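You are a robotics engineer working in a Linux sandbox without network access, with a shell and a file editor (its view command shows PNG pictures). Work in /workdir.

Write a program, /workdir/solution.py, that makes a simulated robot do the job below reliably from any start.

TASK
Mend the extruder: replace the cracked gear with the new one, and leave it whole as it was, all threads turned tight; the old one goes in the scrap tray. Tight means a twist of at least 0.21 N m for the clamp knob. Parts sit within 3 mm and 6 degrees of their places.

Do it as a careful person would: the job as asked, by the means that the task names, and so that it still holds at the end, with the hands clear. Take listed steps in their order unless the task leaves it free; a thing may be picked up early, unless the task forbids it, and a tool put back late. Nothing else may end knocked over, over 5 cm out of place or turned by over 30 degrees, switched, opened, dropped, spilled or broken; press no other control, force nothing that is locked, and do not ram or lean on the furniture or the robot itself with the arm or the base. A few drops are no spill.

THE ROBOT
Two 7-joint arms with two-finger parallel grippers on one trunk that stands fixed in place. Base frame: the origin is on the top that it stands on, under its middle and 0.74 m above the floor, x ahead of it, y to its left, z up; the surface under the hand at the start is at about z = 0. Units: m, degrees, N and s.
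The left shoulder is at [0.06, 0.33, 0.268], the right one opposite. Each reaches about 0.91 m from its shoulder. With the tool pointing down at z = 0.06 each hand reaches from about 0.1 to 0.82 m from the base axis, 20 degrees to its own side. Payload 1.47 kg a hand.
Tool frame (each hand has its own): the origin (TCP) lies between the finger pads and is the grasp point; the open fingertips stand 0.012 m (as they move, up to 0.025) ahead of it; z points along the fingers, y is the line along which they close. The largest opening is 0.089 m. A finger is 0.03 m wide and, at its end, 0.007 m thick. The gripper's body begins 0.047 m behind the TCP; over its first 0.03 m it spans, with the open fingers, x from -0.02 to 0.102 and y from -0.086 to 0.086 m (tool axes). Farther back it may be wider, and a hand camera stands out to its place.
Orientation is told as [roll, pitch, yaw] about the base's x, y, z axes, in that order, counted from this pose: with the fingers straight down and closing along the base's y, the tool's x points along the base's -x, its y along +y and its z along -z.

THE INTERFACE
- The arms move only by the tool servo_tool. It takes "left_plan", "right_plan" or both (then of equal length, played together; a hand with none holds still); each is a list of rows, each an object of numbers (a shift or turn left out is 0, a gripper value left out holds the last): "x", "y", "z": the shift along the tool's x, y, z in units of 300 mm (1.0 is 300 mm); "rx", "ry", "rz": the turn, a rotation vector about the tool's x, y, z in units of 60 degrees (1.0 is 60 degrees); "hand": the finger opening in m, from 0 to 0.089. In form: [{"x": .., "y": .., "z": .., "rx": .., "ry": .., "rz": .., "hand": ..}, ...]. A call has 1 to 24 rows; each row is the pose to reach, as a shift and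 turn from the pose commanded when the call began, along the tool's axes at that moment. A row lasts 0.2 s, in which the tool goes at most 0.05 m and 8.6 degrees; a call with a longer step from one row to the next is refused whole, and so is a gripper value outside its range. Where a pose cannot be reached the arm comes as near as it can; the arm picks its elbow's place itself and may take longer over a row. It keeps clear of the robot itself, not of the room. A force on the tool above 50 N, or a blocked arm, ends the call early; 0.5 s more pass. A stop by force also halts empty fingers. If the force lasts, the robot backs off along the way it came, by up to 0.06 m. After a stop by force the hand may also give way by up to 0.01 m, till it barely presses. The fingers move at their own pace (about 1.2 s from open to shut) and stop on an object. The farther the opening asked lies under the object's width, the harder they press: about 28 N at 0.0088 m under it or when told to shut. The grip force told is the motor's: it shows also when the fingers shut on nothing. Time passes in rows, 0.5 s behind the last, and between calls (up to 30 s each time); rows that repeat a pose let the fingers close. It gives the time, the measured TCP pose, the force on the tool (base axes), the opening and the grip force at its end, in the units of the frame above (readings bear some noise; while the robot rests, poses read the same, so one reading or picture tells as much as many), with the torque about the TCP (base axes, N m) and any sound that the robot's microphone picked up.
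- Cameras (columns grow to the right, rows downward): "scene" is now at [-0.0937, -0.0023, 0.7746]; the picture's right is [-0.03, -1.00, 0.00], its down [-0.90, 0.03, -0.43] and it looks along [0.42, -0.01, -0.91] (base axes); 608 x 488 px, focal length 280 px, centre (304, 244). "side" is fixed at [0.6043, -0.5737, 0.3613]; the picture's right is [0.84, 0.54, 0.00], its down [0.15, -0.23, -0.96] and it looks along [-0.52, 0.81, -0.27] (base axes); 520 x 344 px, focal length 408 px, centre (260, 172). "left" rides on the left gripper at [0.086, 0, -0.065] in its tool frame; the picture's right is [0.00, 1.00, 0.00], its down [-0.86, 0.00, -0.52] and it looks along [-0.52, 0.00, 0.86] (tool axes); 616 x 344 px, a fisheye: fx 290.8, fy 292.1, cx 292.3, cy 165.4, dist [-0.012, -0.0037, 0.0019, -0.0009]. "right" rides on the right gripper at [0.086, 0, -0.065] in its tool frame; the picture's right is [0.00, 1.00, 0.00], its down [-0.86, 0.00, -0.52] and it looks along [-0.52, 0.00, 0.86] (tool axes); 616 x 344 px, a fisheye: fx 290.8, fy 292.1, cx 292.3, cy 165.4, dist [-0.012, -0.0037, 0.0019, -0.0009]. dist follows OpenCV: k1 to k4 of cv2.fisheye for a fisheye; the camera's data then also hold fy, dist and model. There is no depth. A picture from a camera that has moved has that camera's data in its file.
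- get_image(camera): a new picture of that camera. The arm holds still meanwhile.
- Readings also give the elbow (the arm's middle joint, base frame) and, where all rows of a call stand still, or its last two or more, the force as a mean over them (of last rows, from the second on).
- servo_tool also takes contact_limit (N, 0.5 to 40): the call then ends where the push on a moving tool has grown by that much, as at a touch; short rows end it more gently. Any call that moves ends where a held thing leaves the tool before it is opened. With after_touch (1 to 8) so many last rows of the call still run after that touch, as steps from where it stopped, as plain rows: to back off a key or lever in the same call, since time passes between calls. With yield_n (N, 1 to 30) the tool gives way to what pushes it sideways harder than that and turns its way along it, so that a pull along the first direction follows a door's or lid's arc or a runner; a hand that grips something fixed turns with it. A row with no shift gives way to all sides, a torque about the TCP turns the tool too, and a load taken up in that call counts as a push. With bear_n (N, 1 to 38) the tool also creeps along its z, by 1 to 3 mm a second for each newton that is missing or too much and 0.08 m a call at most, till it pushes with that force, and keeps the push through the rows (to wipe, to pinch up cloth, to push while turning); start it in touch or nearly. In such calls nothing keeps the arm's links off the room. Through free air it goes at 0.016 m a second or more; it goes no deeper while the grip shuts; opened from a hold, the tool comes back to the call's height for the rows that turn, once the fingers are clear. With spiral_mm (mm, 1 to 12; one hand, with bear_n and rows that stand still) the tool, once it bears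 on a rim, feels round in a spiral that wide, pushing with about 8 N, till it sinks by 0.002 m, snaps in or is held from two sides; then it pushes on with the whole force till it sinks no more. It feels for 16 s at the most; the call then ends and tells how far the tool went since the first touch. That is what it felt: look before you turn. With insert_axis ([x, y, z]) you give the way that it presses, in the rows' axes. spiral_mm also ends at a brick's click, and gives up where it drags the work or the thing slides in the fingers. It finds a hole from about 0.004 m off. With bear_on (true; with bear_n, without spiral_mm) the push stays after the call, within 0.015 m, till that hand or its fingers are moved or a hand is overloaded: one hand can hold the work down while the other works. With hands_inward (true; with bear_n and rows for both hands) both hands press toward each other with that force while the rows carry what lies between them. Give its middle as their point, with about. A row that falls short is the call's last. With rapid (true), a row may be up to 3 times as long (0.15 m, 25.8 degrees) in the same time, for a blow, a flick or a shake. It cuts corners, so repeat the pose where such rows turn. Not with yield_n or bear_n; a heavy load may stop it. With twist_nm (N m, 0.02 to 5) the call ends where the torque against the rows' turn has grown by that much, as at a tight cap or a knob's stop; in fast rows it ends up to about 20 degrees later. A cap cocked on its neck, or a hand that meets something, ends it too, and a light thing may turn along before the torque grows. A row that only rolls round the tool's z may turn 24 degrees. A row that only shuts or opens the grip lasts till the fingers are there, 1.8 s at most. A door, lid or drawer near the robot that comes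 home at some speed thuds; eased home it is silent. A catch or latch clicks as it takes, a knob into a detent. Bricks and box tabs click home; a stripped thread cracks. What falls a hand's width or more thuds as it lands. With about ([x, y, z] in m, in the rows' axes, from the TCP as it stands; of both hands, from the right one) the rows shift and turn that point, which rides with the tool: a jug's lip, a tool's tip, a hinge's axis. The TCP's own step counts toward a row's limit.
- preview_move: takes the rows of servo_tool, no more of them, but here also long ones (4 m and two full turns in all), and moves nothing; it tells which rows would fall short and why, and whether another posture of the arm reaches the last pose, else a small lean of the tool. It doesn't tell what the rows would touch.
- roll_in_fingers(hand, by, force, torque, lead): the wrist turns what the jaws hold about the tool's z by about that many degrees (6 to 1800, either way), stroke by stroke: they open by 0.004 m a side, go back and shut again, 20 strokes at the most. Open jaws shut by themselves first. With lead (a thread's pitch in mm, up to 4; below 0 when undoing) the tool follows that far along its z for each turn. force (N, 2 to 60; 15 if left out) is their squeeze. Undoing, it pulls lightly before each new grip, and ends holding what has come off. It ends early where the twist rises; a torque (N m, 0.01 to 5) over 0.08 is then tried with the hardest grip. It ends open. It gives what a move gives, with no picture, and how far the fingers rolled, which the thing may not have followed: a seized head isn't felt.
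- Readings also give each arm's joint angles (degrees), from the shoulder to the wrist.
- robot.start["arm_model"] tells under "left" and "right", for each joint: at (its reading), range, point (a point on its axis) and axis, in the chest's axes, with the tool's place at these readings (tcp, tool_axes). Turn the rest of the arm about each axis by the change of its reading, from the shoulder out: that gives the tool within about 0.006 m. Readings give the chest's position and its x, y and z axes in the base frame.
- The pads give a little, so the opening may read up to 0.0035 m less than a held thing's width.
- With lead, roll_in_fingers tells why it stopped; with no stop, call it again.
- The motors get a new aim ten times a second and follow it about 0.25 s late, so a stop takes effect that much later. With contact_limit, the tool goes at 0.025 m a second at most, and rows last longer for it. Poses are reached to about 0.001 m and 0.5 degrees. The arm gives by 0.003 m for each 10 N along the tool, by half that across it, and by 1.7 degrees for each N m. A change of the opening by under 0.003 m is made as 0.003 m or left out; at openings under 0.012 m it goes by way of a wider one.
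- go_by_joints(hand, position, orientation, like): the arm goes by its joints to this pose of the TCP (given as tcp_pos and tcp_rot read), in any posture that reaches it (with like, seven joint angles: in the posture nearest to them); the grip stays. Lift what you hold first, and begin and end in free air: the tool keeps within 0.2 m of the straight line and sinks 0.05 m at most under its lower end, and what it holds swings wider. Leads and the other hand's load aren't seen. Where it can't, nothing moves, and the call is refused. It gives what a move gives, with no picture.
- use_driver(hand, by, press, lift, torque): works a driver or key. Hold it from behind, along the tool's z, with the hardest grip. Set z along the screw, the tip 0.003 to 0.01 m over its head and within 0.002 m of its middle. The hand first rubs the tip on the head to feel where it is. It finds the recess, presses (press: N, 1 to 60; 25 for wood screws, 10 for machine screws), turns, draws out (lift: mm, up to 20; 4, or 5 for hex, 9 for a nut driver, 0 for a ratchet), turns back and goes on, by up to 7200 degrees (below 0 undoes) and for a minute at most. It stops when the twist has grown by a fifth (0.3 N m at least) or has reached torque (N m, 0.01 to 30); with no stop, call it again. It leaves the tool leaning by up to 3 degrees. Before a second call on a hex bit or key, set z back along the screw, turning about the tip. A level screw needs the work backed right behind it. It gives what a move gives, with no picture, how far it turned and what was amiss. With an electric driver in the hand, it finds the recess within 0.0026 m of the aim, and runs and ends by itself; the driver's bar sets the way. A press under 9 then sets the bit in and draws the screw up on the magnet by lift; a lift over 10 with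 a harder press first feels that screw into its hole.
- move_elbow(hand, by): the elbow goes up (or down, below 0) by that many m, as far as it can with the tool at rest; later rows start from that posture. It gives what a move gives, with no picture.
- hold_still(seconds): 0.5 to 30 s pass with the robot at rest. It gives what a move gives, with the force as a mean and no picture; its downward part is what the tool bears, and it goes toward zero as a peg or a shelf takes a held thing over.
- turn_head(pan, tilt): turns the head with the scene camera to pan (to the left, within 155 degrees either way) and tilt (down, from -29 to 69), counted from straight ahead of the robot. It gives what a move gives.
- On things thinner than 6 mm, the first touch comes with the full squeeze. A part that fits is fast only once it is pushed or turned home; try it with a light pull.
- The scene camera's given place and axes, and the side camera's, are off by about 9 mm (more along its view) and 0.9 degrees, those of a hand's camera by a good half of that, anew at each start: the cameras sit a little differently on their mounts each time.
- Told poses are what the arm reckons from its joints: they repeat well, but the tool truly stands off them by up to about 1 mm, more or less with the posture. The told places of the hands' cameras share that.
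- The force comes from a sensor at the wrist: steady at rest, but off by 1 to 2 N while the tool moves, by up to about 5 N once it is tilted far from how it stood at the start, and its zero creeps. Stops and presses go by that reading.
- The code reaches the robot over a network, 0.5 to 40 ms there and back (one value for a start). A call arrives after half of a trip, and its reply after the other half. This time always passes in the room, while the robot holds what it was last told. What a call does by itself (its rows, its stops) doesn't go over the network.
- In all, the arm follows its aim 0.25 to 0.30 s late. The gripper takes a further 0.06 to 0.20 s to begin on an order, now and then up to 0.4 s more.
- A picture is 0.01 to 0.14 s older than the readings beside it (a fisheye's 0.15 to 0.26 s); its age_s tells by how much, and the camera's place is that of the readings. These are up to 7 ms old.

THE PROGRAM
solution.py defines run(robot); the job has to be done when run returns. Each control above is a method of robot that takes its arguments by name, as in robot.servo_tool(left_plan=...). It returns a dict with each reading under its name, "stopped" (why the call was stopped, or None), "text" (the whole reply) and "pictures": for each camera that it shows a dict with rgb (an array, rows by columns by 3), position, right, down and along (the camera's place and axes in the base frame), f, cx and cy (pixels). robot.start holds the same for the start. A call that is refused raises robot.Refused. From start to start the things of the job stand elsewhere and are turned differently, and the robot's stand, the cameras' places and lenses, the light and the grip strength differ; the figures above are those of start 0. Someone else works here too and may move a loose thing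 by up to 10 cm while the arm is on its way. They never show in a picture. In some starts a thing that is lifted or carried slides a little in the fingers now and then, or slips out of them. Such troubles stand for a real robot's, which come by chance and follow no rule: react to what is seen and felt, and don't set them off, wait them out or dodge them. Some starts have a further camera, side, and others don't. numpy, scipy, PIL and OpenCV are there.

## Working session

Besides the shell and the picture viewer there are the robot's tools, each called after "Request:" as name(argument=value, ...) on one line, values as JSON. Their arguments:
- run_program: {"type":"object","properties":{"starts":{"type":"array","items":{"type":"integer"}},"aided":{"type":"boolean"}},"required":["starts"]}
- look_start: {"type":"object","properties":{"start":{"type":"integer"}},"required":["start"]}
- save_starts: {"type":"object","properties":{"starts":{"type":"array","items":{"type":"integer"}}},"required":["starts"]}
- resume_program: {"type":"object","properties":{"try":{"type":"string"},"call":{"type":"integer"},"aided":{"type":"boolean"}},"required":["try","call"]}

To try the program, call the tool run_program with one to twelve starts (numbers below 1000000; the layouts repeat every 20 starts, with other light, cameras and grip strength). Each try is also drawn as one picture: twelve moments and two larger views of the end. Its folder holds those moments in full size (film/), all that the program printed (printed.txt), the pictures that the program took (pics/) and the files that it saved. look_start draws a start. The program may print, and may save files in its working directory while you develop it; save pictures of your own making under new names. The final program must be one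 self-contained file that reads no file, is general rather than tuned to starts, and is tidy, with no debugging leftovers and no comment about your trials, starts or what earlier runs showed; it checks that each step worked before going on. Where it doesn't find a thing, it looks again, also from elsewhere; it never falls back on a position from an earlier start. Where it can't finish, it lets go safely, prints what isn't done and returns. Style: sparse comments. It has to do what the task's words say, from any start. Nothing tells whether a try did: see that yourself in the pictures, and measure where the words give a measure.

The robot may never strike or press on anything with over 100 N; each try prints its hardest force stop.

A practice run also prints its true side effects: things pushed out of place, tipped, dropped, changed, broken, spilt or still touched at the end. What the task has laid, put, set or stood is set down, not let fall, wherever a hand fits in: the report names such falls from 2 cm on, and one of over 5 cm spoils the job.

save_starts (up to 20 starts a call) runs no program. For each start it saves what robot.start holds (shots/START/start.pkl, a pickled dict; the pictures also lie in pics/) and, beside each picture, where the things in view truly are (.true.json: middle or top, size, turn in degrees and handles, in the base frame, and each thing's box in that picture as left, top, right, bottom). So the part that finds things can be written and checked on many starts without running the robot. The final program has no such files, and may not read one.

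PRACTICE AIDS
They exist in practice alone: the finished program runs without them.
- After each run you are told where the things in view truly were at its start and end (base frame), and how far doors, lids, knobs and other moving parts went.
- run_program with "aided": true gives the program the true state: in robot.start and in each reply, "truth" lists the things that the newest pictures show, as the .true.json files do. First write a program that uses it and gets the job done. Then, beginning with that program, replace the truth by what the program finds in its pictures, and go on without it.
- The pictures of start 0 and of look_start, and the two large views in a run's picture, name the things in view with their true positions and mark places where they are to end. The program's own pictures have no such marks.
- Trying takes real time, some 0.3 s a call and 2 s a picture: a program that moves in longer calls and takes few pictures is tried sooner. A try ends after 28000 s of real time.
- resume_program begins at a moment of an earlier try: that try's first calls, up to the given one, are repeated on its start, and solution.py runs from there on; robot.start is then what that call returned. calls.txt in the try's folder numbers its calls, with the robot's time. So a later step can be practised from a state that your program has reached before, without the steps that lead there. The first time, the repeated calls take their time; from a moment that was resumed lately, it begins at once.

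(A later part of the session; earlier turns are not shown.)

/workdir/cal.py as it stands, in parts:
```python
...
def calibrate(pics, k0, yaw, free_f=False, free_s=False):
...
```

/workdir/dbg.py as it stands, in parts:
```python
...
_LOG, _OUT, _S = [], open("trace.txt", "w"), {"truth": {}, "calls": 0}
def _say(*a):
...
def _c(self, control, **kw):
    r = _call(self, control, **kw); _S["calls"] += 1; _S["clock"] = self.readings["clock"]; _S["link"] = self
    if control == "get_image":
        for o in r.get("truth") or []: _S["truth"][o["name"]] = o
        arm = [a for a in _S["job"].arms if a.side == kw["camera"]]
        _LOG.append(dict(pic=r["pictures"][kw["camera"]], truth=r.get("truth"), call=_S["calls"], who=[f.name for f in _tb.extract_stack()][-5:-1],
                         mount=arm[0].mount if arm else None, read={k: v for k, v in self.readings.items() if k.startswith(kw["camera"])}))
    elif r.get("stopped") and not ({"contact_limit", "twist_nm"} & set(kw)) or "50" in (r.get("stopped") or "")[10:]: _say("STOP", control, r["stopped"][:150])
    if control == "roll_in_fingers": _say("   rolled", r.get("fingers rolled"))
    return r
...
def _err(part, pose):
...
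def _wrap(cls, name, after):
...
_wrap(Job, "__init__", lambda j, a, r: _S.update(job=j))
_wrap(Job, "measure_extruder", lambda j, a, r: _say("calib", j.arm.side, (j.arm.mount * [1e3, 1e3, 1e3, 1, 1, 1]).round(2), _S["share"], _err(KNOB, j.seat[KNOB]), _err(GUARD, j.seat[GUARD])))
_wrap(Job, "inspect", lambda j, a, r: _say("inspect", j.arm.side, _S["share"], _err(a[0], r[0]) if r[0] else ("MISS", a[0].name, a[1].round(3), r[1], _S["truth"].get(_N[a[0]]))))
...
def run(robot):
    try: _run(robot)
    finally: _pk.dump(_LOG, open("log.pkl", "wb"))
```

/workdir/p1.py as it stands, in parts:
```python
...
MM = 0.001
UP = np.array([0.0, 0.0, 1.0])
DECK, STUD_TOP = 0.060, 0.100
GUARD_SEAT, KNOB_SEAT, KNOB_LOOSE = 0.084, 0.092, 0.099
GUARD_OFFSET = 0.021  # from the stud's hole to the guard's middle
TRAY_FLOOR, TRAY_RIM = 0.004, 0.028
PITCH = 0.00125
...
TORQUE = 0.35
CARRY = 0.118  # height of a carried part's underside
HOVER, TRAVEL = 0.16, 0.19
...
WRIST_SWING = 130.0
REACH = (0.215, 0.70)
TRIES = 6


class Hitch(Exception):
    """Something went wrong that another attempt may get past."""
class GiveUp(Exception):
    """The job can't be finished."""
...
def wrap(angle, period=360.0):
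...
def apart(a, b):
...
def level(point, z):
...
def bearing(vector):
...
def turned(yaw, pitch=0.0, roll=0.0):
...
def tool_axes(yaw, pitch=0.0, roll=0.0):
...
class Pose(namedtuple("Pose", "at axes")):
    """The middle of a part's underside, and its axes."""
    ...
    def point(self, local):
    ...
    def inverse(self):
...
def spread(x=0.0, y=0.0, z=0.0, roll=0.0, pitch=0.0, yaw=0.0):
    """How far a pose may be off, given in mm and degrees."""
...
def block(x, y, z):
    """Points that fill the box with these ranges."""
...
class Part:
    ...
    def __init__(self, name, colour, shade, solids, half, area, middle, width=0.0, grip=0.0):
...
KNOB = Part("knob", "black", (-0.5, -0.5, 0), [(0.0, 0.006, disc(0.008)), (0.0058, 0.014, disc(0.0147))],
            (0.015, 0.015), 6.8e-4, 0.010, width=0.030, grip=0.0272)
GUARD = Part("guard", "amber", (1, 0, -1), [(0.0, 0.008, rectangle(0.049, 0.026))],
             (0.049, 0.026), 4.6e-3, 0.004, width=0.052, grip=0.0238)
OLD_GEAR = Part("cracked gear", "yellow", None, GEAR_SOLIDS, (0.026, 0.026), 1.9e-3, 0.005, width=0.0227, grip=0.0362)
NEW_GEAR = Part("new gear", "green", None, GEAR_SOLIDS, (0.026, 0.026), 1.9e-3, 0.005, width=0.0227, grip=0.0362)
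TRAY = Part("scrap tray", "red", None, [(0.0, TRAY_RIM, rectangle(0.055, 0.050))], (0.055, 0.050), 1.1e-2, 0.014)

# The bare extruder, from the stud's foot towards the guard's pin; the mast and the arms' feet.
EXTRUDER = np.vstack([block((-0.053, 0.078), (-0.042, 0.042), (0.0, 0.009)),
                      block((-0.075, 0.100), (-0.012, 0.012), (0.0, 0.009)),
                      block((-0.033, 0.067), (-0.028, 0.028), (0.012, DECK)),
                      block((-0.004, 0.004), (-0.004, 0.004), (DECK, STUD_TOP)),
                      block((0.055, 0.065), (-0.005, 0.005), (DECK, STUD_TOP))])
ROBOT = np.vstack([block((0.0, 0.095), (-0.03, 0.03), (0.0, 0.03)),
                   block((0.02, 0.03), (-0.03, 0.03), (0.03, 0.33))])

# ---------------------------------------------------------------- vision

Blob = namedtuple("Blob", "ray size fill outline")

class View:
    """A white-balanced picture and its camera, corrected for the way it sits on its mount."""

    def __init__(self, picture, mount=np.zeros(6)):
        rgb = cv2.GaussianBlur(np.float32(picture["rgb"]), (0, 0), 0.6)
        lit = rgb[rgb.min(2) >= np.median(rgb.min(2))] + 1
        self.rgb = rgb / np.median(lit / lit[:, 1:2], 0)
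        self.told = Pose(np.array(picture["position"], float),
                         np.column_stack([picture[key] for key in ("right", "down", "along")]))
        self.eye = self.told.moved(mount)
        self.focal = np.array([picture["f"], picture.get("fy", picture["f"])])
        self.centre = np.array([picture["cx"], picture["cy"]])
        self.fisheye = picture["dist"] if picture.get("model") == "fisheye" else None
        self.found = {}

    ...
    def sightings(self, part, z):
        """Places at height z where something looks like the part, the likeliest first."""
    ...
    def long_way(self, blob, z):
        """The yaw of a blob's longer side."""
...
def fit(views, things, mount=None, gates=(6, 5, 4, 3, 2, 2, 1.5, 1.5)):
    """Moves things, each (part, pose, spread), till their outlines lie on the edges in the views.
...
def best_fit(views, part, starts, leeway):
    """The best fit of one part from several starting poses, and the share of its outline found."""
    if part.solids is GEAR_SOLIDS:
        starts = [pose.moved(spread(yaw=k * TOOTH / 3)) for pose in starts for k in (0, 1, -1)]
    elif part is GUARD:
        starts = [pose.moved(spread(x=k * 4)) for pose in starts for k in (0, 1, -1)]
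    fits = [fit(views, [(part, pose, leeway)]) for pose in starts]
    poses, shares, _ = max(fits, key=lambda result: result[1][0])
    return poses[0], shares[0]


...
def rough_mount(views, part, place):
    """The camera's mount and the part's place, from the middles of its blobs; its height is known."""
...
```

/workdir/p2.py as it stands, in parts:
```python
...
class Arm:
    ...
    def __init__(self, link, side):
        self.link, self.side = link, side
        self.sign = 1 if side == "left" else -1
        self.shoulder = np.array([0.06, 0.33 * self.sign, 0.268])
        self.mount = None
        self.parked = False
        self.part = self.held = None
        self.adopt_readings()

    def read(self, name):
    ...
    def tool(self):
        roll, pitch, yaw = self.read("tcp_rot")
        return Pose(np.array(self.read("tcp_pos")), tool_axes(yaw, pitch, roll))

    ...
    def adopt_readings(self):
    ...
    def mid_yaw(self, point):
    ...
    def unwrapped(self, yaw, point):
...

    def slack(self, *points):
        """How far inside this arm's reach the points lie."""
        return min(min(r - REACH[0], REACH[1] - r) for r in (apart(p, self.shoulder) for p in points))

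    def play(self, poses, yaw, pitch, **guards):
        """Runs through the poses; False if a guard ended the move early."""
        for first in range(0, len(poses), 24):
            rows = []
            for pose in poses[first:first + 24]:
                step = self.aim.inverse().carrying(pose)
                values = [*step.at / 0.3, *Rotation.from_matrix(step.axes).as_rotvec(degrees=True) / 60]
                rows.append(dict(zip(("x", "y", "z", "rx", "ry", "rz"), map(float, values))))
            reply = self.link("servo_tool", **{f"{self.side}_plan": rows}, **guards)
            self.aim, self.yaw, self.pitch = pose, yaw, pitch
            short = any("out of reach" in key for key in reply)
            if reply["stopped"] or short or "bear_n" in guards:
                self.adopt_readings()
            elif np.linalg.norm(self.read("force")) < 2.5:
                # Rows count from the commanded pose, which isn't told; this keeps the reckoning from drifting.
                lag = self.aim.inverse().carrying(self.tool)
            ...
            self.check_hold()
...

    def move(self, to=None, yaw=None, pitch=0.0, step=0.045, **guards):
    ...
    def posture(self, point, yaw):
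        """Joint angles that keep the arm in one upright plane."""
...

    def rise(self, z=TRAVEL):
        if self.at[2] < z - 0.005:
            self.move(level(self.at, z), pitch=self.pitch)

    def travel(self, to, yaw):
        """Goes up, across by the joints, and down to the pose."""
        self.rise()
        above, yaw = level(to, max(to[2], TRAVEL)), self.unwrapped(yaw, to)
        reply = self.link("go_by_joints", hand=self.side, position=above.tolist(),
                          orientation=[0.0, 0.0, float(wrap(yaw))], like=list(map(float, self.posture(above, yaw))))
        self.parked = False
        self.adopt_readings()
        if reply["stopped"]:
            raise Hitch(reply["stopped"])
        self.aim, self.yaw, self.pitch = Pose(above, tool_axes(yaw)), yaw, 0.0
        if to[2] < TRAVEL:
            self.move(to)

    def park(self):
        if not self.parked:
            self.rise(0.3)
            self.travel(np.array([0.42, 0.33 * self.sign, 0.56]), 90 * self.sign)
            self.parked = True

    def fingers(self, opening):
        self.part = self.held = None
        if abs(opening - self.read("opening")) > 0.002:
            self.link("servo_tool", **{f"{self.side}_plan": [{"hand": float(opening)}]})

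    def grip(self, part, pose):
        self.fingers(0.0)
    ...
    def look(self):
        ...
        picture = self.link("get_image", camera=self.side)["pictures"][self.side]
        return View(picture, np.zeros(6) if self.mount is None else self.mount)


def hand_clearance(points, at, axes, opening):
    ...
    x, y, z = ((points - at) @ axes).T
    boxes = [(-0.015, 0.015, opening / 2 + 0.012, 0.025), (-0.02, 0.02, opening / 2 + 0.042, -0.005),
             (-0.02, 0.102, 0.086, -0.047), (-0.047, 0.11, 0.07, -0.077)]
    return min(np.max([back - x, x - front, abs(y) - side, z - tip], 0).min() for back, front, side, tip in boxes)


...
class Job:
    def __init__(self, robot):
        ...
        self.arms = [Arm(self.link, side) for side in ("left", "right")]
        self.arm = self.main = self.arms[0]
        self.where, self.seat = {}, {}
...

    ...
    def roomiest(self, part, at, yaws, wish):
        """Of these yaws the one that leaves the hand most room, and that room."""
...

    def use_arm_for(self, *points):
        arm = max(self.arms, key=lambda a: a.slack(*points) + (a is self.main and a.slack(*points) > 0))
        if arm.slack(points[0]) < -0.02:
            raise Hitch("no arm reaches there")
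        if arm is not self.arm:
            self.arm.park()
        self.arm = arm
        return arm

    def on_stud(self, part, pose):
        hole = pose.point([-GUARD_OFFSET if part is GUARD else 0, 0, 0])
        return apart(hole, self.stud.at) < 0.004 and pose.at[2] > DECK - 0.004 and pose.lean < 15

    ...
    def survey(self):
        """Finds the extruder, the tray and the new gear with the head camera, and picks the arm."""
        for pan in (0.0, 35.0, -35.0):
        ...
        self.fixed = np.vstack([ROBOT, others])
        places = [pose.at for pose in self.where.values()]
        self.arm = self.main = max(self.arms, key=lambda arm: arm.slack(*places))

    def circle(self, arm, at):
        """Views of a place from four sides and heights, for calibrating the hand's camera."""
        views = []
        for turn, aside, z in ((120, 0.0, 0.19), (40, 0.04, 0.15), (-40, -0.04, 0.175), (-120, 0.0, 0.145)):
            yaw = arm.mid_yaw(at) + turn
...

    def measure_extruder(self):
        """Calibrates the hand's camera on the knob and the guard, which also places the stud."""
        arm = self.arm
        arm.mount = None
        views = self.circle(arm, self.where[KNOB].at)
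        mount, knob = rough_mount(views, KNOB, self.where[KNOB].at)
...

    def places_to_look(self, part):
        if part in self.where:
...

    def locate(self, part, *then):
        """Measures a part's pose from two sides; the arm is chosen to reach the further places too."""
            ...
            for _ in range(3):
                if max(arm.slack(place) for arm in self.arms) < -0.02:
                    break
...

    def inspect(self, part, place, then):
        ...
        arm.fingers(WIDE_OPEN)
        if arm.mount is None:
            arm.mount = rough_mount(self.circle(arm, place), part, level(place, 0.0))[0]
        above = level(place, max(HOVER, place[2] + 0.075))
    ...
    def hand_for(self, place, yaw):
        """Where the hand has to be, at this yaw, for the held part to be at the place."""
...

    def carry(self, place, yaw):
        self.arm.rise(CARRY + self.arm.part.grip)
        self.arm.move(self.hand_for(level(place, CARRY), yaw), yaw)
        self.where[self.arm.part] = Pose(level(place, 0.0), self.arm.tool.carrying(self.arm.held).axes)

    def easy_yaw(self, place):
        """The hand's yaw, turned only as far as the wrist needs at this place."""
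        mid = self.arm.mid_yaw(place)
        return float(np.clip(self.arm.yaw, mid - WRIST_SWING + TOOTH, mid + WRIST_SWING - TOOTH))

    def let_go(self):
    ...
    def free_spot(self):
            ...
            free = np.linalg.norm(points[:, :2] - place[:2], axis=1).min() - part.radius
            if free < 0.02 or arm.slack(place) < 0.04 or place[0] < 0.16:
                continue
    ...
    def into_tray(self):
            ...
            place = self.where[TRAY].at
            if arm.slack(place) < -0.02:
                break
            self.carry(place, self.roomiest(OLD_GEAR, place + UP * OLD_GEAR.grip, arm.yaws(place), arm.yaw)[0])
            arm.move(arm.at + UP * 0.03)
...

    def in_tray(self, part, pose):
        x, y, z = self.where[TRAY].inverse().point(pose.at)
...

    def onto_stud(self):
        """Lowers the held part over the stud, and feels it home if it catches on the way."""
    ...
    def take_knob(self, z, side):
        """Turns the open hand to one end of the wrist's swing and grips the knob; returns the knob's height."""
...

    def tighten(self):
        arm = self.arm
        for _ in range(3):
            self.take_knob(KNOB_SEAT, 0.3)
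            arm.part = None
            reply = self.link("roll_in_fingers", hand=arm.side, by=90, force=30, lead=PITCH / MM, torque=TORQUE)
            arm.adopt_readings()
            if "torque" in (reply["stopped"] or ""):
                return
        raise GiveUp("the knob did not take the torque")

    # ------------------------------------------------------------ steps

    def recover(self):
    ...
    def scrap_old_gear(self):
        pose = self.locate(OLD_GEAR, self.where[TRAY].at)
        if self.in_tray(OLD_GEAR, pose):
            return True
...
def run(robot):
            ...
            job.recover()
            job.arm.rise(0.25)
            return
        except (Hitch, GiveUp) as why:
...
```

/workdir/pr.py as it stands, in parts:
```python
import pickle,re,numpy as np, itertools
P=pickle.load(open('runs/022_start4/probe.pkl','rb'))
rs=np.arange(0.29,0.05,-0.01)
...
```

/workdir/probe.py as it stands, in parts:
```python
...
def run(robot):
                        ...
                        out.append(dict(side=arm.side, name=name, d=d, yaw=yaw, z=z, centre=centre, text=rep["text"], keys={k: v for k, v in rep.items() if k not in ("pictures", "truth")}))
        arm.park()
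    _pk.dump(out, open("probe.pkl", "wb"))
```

```bash
cd /workdir && python3 - <<'EOF'
def sub(s, old, new, count=1):
    assert s.count(old) >= 1, old
    return s.replace(old, new, count)
def between(s, a, b, new):
    i = s.index(a); j = s.index(b, i)
    return s[:i] + new + s[j:]

s=open('p1.py').read()
s=sub(s,'''REACH = (0.215, 0.70)
TRIES = 6
''','''EASY_REACH = (0.30, 0.68)  # from the shoulder; any nearer, the elbow swings out behind it
STRAINED = -0.08
TRIES = 8
''')
s=between(s,"# The bare extruder, from","EXTRUDER =","# The bare extruder, from the stud's foot towards the guard's pin.\n")
s=between(s,"ROBOT = np.vstack","\n\n# ---------------------------------------------------------------- vision",'''
# The head's mast and the arms' columns: x, y and radius.
POSTS = [(0.025, 0.0, 0.03), (0.06, 0.33, 0.068), (0.06, -0.33, 0.068)]
ROBOT = np.vstack([block((0.0, 0.095), (-0.03, 0.03), (0.0, 0.03))] +
                  [[x, y, z] + r * turned(angle)[:, 0]
                   for (x, y, r), z, angle in product(POSTS, np.arange(0, 0.33, 0.03), range(0, 360, 12))])


def clear_of_robot(point):
    """The point, moved ahead till the hand has room to turn there."""
    ahead = [x + np.sqrt((r + 0.13) ** 2 - (point[1] - y) ** 2) for x, y, r in POSTS if abs(point[1] - y) < r + 0.13]
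    return np.array([max([point[0], *ahead]), point[1], point[2]])
''')
s=sub(s,'''    fits = [fit(views, [(part, pose, leeway)]) for pose in starts]
    poses, shares, _ = max(fits, key=lambda result: result[1][0])
''','''    fits = [fit(views, [(part, pose, leeway)]) for pose in starts]
    poses, shares, _ = max(fits, key=lambda result: result[1][0] * (1.1 if result is fits[0] else 1))
''')
s=sub(s,'''    """The best fit of one part from several starting poses, and the share of its outline found."""''',
'''    """The best fit of one part, and the share of its outline found; the first of the starts is the likeliest."""''')
s=sub(s,'''    def __init__(self, picture, mount=np.zeros(6)):''','''    def __init__(self, picture, mount=np.zeros(6), bias=np.zeros(3)):''')
s=sub(s,'''Pose(np.array(picture["position"], float),''','''Pose(bias + picture["position"],''')
open('p1.py','w').write(s)

s=open('p2.py').read()
s=sub(s,'''        self.mount = None
        self.parked''','''        self.mount, self.bias = np.zeros(6), np.zeros(3)
        self.parked''')
s=sub(s,'''Pose(np.array(self.read("tcp_pos")), tool_axes''','''Pose(self.bias + self.read("tcp_pos"), tool_axes''')
s=between(s,"    def slack(self","    def play(self",'''    def ease(self, *points):
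        """Above zero if all the points are within easy reach; under STRAINED if one is out of reach."""
        return min(min(r - EASY_REACH[0], 4 * (EASY_REACH[1] - r)) for r in (apart(p, self.shoulder) for p in points))

''')
s=between(s,"    def rise(self","    def fingers(self",'''    def rise(self, z=TRAVEL):
        if self.at[2] < z - 0.005:
            heights = np.linspace(self.at[2], z, 2 + int((z - self.at[2]) / 0.045))[1:]
            self.play([Pose(level(self.at, height), self.aim.axes) for height in heights], self.yaw, self.pitch)

    def swing(self, to, yaw, joints):
        reply = self.link("go_by_joints", hand=self.side, position=(to - self.bias).tolist(),
                          orientation=[0.0, 0.0, float(wrap(yaw))], like=list(map(float, joints)))
        self.parked = False
        self.adopt_readings()
        if reply["stopped"]:
            raise Hitch(reply["stopped"])
        self.aim, self.yaw, self.pitch = Pose(to, tool_axes(yaw)), yaw, 0.0

    def travel(self, to, yaw):
        """Goes up, across by the joints, and down to the pose."""
        self.rise()
        above, yaw = level(to, max(to[2], TRAVEL)), self.unwrapped(yaw, to)
        self.swing(above, yaw, self.posture(above, yaw))
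        if to[2] < TRAVEL:
            self.move(to)

    def park(self):
        """Raises the arm out of the way, with the bulge of its shoulder turned back."""
        if not self.parked:
            self.rise()
            self.swing(np.array([0.44, 0.33 * self.sign, 0.56]), 90 * self.sign, [90, 0, -90, 68, 0, 112, -90])
            self.parked = True

''')
s=sub(s,"View(picture, np.zeros(6) if self.mount is None else self.mount)","View(picture, self.mount, self.bias)")
s=between(s,"    boxes = [","    return min(np.max",'''    boxes = [(-0.015, 0.015, opening / 2 + 0.012, 0.025), (-0.02, 0.02, opening / 2 + 0.042, -0.005),
             (-0.025, 0.025, 0.098, -0.047), (0.0, 0.112, 0.035, -0.047), (-0.055, 0.055, 0.055, -0.077)]
''')
s=sub(s,"self.arm = self.main = self.arms[0]","self.arm = self.arms[0]")
s=between(s,"    def use_arm_for(self","    def on_stud(self",'''    def use_arm_for(self, *points):
        """Changes to the other arm if these points are awkward for the present one."""
        arm = max(self.arms, key=lambda a: a.ease(*points) + (a is self.arm and a.ease(*points) > 0))
        if arm.ease(*points) < STRAINED:
            arm = max(self.arms, key=lambda a: a.ease(points[0]))
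        if arm is not self.arm:
            self.arm.park()
        self.arm = arm
        return arm

''')
s=sub(s,'''with the head camera, and picks the arm."""''','''with the head camera."""''')
s=sub(s,'''        places = [pose.at for pose in self.where.values()]
        self.arm = self.main = max(self.arms, key=lambda arm: arm.slack(*places))
''','')
s=between(s,"    def circle(self","    def places_to_look",'''    def calibrate(self, arm):
        """Views the knob and the guard from four sides; that gives the camera's mount and their poses."""
        self.arm.park()
        self.arm, arm.mount, arm.bias = arm, np.zeros(6), np.zeros(3)
        at, views = self.where[KNOB].at, []
        for turn, aside, z in ((120, 0.0, 0.19), (40, 0.04, 0.15), (-40, -0.04, 0.175), (-120, 0.0, 0.145)):
            yaw = arm.mid_yaw(at) + turn
            (arm.move if views else arm.travel)(clear_of_robot(level(at + tool_axes(yaw)[:, 1] * aside, z)), yaw)
            views.append(arm.look())
        mount, knob = rough_mount(views, KNOB, at)
        guards = [(at, blob) for at, blob in views[0].sightings(GUARD, GUARD_SEAT) if apart(at, knob) < 0.04]
        if not guards:
            raise Hitch("there is no guard under the knob")
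        towards_pin = bearing(guards[0][0] - knob)
        axes = turned(towards_pin + wrap(views[0].long_way(guards[0][1], GUARD_SEAT) - towards_pin, 180))
        things = [(KNOB, Pose(knob, axes), spread(2, 2)),
                  (GUARD, Pose(level(knob + axes[:, 0] * GUARD_OFFSET, GUARD_SEAT), axes), spread(2, 2, yaw=3))]
        poses, shares, arm.mount = fit(views, things, mount)
        if min(shares) < 0.4:
            raise Hitch("the extruder's outline did not fit")
        return poses

    def measure_extruder(self):
        """Places the stud, and brings both arms to agree on it."""
        places = [pose.at for pose in self.where.values()]
        second, first = sorted(self.arms, key=lambda arm: arm.ease(*places))
        other_knob = self.calibrate(second)[0] if second.ease(self.where[KNOB].at) > STRAINED else None
        knob, guard = self.calibrate(first)
        if other_knob:
            second.bias = knob.at - other_knob.at
        self.stud = Pose(level(knob.at, 0.0), guard.axes)
        gear = Pose(level(knob.at, DECK), guard.axes)
        self.seat = {KNOB: knob, GUARD: guard, OLD_GEAR: gear, NEW_GEAR: gear}
        self.where.update({KNOB: knob, GUARD: guard, OLD_GEAR: gear})
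        self.fixed = np.vstack([self.fixed, self.stud.point(EXTRUDER)])

''')
s=sub(s,"if max(arm.slack(place) for arm in self.arms) < -0.02:","if max(arm.ease(clear_of_robot(place)) for arm in self.arms) < STRAINED:")
s=between(s,"        if arm.mount is None:\n            arm.mount = rough_mount","        views = []\n        for yaw in sorted",'''        above = clear_of_robot(level(place, max(HOVER, place[2] + 0.075)))
        yaws = arm.yaws(above)[4:-4]
        if apart(above, place) > 0.02:
            facing = min(yaws, key=lambda yaw: abs(wrap(yaw - 180)))
        else:
            facing, _ = self.roomiest(part, place + UP * part.grip, yaws, arm.yaw)
''')
s=between(s,"    def carry(self","    def easy_yaw",'''    def carry(self, place, yaw):
        """Carries the held part over the place; the hand turns only where it is clear of the robot."""
        arm = self.arm
        arm.rise(CARRY + arm.part.grip)
        goal = self.hand_for(level(place, CARRY), yaw)
        for to, turn in ((clear_of_robot(arm.at), arm.yaw), (clear_of_robot(goal), yaw), (goal, yaw)):
            if apart(to, arm.at) > 0 or turn != arm.yaw:
                arm.move(to, turn)

''')
s=sub(s,"if free < 0.02 or arm.slack(place) < 0.04 or place[0] < 0.16:","if free < 0.02 or arm.ease(place) < 0.01 or clear_of_robot(place)[0] > place[0]:")
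s=sub(s,"            if arm.slack(place) < -0.02:\n                break\n            self.carry","            if arm.ease(place) < STRAINED:\n                break\n            self.carry")
s=between(s,"    def in_tray(self","    def onto_stud",'''    def in_tray(self, pose):
        if pose.at[2] > TRAY_RIM:
            return False
        x, y, _ = self.locate(TRAY).inverse().point(pose.at)
        return abs(x) < TRAY.half[0] - 0.015 and abs(y) < TRAY.half[1] - 0.015

''')
s=sub(s,"self.in_tray(OLD_GEAR, pose)","self.in_tray(pose)")
s=between(s,"    def tighten(self","    # ------------------------------------------------------------ steps",'''    def tighten(self):
        """Turns the knob till a fresh grip can't turn it further with the torque."""
        arm = self.arm
        for _ in range(6):
            self.take_knob(KNOB_SEAT, 0.3)
            arm.part = None
            reply = self.link("roll_in_fingers", hand=arm.side, by=360, force=30, lead=PITCH / MM, torque=TORQUE)
            arm.adopt_readings()
            if "torque" in (reply["stopped"] or "") and abs(reply["fingers rolled"]) < 6:
                return
        raise GiveUp("the knob did not take the torque")

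''')
s=sub(s,'''        arm = self.arm
        at = pose.at + UP * part.grip
        yaws =''','''        arm = self.arm
        at = pose.at + UP * part.grip
        yaws =''')
s=sub(s,"            job.arm.rise(0.25)\n","            job.arm.rise()\n")
open('p2.py','w').write(s)

s=open('dbg.py').read()
s=sub(s,'''_wrap(Job, "measure_extruder", lambda j, a, r: _say("calib", j.arm.side, (j.arm.mount * [1e3, 1e3, 1e3, 1, 1, 1]).round(2), _S["share"], _err(KNOB, j.seat[KNOB]), _err(GUARD, j.seat[GUARD])))''',
'''_wrap(Job, "calibrate", lambda j, a, r: _say("calib", j.arm.side, (j.arm.mount * [1e3, 1e3, 1e3, 1, 1, 1]).round(2), _S["share"], _err(KNOB, r[0]), _err(GUARD, r[1])))
_wrap(Arm, "park", lambda m, a, r: _say("park", m.side, m.read("joint angles")) if _S.get("pk" + m.side) != m.read("joint angles") and not _S.update({"pk" + m.side: m.read("joint angles")}) else 0)''')
s=sub(s,"mount=arm[0].mount if arm else None,","mount=arm[0].mount if arm else None, bias=arm[0].bias if arm else None,")
s=sub(s,'''    if control == "get_image":''','''    for sd, sg in (("left", 1), ("right", -1)):
        e = self.readings[sd + "_elbow"]
        if _S["calls"] > 3: _S["elbow" + sd] = max(_S.get("elbow" + sd, 0), sg * e[1]); _S["back"] = min(_S.get("back", 1), e[0])
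    if control == "get_image":''')
s=sub(s,'''    finally: _pk.dump''','''    finally: _say("elbow out", _S.get("elbowleft"), _S.get("elbowright"), "back", _S.get("back")); _pk.dump''')
open('dbg.py','w').write(s)
EOF
grep -n "slack\|\.main\|REACH" p1.py p2.py
sed -i 's/for name, centre, dirs in ((\"column\", np.array(\[0.06, -0.33 \* s, 0\]), (25 \* s, 50 \* s, 70 \* s)), .*/for name, centre, dirs in (("column", np.array([0.06, -0.33 * s, 0]), (25 * s, 50 * s, 70 * s, 90 * s)),):/; s/        arm.park()/        arm.park(); print(arm.side, arm.read("joint angles"))/' probe.py; cat p1.py p2.py probe.py > solution.py
```

```text
p1.py:30:EASY_REACH = (0.30, 0.68)  # from the shoulder; any nearer, the elbow swings out behind it
p2.py:61:        return min(min(r - EASY_REACH[0], 4 * (EASY_REACH[1] - r)) for r in (apart(p, self.shoulder) for p in points))
```

Request:
run_program(starts=[4], aided=true)

```text
start 4: the program ran to its end; ended at 150 s after 223 calls; force stops 0; side effects: none; picture: runs/023_start4/film.png
truly, at the start (base frame, m): new gear middle [0.389, -0.047, 0.012], turned 151.0 degrees; gear guard middle [0.32, 0.089, 0.088], turned -90.0 degrees; clamp knob middle [0.32, 0.068, 0.099], turned -90.0 degrees; cracked gear middle [0.32, 0.068, 0.072], turned -82.0 degrees; scrap top [0.33, 0.28, 0.004], turned -90.0 degrees; scrap tray middle [0.33, 0.28, 0.014], turned -90.0 degrees; wireless module middle [0.375, -0.26, 0.007], turned -84.0 degrees; stepper driver middle [0.31, -0.265, 0.012], turned 90.0 degrees; stepper driver middle [0.37, -0.325, 0.012], turned -78.0 degrees; stepper driver middle [0.31, -0.325, 0.012], turned -98.0 degrees; stepper driver middle [0.25, -0.265, 0.012], turned 0.0 degrees; stepper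 driver middle [0.25, -0.325, 0.012], turned -90.0 degrees
truly, at the end (base frame, m): new gear middle [0.389, -0.047, 0.012], turned 151.0 degrees; gear guard middle [0.32, 0.089, 0.088], turned -90.0 degrees; clamp knob middle [0.32, 0.068, 0.099], turned -90.0 degrees; cracked gear middle [0.32, 0.068, 0.072], turned -82.0 degrees; scrap top [0.33, 0.28, 0.004], turned -90.0 degrees
left [69.2, 0.2, -69.4, 58.2, 0.1, 121.7, -90.1]
right [77.2, 1.2, -79.1, 57.9, 1.4, 121.9, -91.1]
```

```bash
cd /workdir && sed -i 's/022_start4/023_start4/' pr.py && python3 pr.py
```

```text
('left', 'column', 25, 0.19)  -47:144a  -15:172a   17:175a   49:139a   82:149a  114:147a  147:118a  179:124a -147:124a
('left', 'column', 25, 0.03)  -47:134b  -15:173b   17:175b   49:131b   82:164b  114:155b  147:120b  179:125b -147:124b
('left', 'column', 50, 0.19)  -75:144a  -43:183a  -10:192a   21:164a   54:160a   86:168a  119:135a  151:139a -175:139a
('left', 'column', 50, 0.03)  -75:159b  -43:128b  -10:171b   21:168b   54:127b   86:159b  119:149b  151:118a -175:120a
('left', 'column', 70, 0.19) -101:190a  -69:159a  -36:214a   -4:214a   28:162a   60:193a   93:179a  125:164a  158:164a
('left', 'column', 70, 0.03) -101:149a  -69:151b  -36:140a   -4:170b   28:155b   60:140a   93:155b  125:140a  158:140a
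('left', 'column', 90, 0.19) -130:284b  -97:343b  -65:180a  -32:229a    0:240a   32:182a   65:214a   97:206a  130:185a
('left', 'column', 90, 0.03) -130:432b  -97:503b  -65:367b  -32:430b    0:367b   32:319b   65:168a   97:322b  130:377b
('right', 'column', -90, 0.19) -130:128a  -97:146a  -65:159a  -32:154a    0:181a   32:176a   65:143a   97:345b  130:284b
('right', 'column', -90, 0.03) -130:379b  -97:322b  -65:294b  -32:321b    0:367b   32:430b   65:367b   97:506b  130:432b
('right', 'column', -70, 0.19) -158:123a -125:135a  -93:155a  -60:143a  -28:166a    4:178a   36:158a   69:152a  101:147a
('right', 'column', -70, 0.03) -158:118b -125:138b  -93:154b  -60:135b  -28:155b    4:170b   36:136b   69:152b  101:149b
('right', 'column', -50, 0.19)  175:130a -151:126a -119:146a  -86:160a  -54:124a  -21:177a   10:180a   43:133a   75:159a
('right', 'column', -50, 0.03)  175:120a -151:118a -119:149b  -86:159b  -54:127b  -21:169b   10:171b   43:128b   75:159b
('right', 'column', -25, 0.19)  147:131a -179:133a -147:130a -114:149a  -82:163a  -49:128a  -17:181a   15:183a   47:128a
('right', 'column', -25, 0.03)  147:125b -179:125b -147:120a -114:157b  -82:164b  -49:131b  -17:177b   15:173b   47:134b
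```

```bash
cd /workdir && sed -i 's/\[90, 0, -90, 68, 0, 112, -90\]/[90, 0, -90, 58, 0, 122, -90]/' p2.py && cat > probe2.py <<'EOF'


def run(robot):
    job = Job(robot)
    for arm in job.arms:
        print(arm.side, "start", arm.read("joint angles"))
        arm.park(); print(arm.side, arm.read("joint angles"), arm.read("elbow"))
    for arm in job.arms:
        for k in range(2):
            arm.parked = False; arm.park(); print(arm.side, "again", arm.read("joint angles"))
        for like in ([120, 0, -120, 58, 0, 122, -90], [90, -5, -90, 58, 0, 122, -90], [90, 5, -90, 58, 0, 122, -90]):
            arm.travel(np.array([0.3, 0.0, 0.2]), 90 * arm.sign)
            arm.swing(np.array([0.44, 0.33 * arm.sign, 0.56]), 90 * arm.sign, like); print(arm.side, like, arm.read("joint angles"))
        for dy in (-0.05, 0.05):
            arm.travel(np.array([0.3, 0.0, 0.2]), 90 * arm.sign)
            arm.swing(np.array([0.44, (0.33 + dy) * arm.sign, 0.56]), 90 * arm.sign, [90, -dy * 100, -90, 58, 0, 122, -90]); print(arm.side, dy, arm.read("joint angles"), arm.read("elbow"))
EOF
cat p1.py p2.py probe2.py > solution.py
```

```text
(no output)
```

Request:
run_program(starts=[4], aided=true)

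```text
start 4: the program ran to its end; ended at 62 s after 26 calls; force stops 0; side effects: none; picture: runs/024_start4/film.png
truly, at the start (base frame, m): new gear middle [0.389, -0.047, 0.012], turned 151.0 degrees; gear guard middle [0.32, 0.089, 0.088], turned -90.0 degrees; clamp knob middle [0.32, 0.068, 0.099], turned -90.0 degrees; cracked gear middle [0.32, 0.068, 0.072], turned -82.0 degrees; scrap top [0.33, 0.28, 0.004], turned -90.0 degrees; scrap tray middle [0.33, 0.28, 0.014], turned -90.0 degrees; wireless module middle [0.375, -0.26, 0.007], turned -84.0 degrees; stepper driver middle [0.31, -0.265, 0.012], turned 90.0 degrees; stepper driver middle [0.37, -0.325, 0.012], turned -78.0 degrees; stepper driver middle [0.31, -0.325, 0.012], turned -98.0 degrees; stepper driver middle [0.25, -0.265, 0.012], turned 0.0 degrees; stepper driver middle [0.25, -0.325, 0.012], turned -90.0 degrees
truly, at the end (base frame, m): new gear middle [0.389, -0.047, 0.012], turned 151.0 degrees; gear guard middle [0.32, 0.089, 0.088], turned -90.0 degrees; clamp knob middle [0.32, 0.068, 0.099], turned -90.0 degrees; cracked gear middle [0.32, 0.068, 0.072], turned -82.0 degrees; scrap top [0.33, 0.28, 0.004], turned -90.0 degrees
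left start [67.2, -40.9, -38.2, 126.0, -23.9, 88.4, -142.8]
left [78.9, 1.4, -81.2, 57.9, 1.8, 121.8, -91.3] [0.1139, 0.3252, 0.5612]
right start [18.6, 1.4, 10.2, 101.6, -0.3, 76.9, -151.2]
right [17.9, 0.1, -18.0, 58.2, 0.1, 121.7, -89.9] [0.1131, -0.33, 0.561]
left again [78.2, 2.0, -81.3, 57.9, 2.4, 121.9, -91.9]
left again [78.2, 2.0, -81.3, 57.9, 2.4, 121.9, -91.9]
left [120, 0, -120, 58, 0, 122, -90] [96.9, -1.7, -94.4, 58.1, -1.9, 121.8, -88.4]
left [90, -5, -90, 58, 0, 122, -90] [79.9, 1.5, -82.2, 57.9, 1.7, 121.8, -91.3]
left [90, 5, -90, 58, 0, 122, -90] [77.4, 1.5, -79.8, 57.7, 1.7, 121.9, -91.3]
left -0.05 [81.5, 3.3, -79.0, 57.4, 3.7, 121.9, -85.4] [0.115, 0.3109, 0.5601]
left 0.05 [96.2, -8.0, -91.3, 56.8, -9.5, 122.7, -90.6] [0.1168, 0.3661, 0.5582]
right again [30.9, 0.3, -31.2, 58.0, 0.2, 121.8, -90.1]
right again [49.3, 0.4, -49.7, 58.0, 0.4, 121.8, -90.2]
right [120, 0, -120, 58, 0, 122, -90] [95.0, -0.3, -94.7, 58.3, -0.2, 121.6, -89.9]
right [90, -5, -90, 58, 0, 122, -90] [79.0, 1.6, -81.4, 57.9, 1.8, 121.9, -91.6]
right [90, 5, -90, 58, 0, 122, -90] [81.0, 1.5, -83.2, 57.9, 1.7, 121.8, -91.4]
right -0.05 [79.6, 4.5, -79.0, 56.7, 5.2, 122.3, -86.5] [0.117, -0.307, 0.5591]
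right 0.05 [97.7, -8.5, -91.9, 56.4, -10.2, 122.9, -89.8] [0.1183, -0.3681, 0.558]
```

```bash
cd /workdir && sed -i 's/\[90, 0, -90, 58, 0, 122, -90\]/[110, 0, -110, 58, 0, 122, -90]/' p2.py && cat p1.py p2.py dbg.py > solution.py
```

```text
(no output)
```

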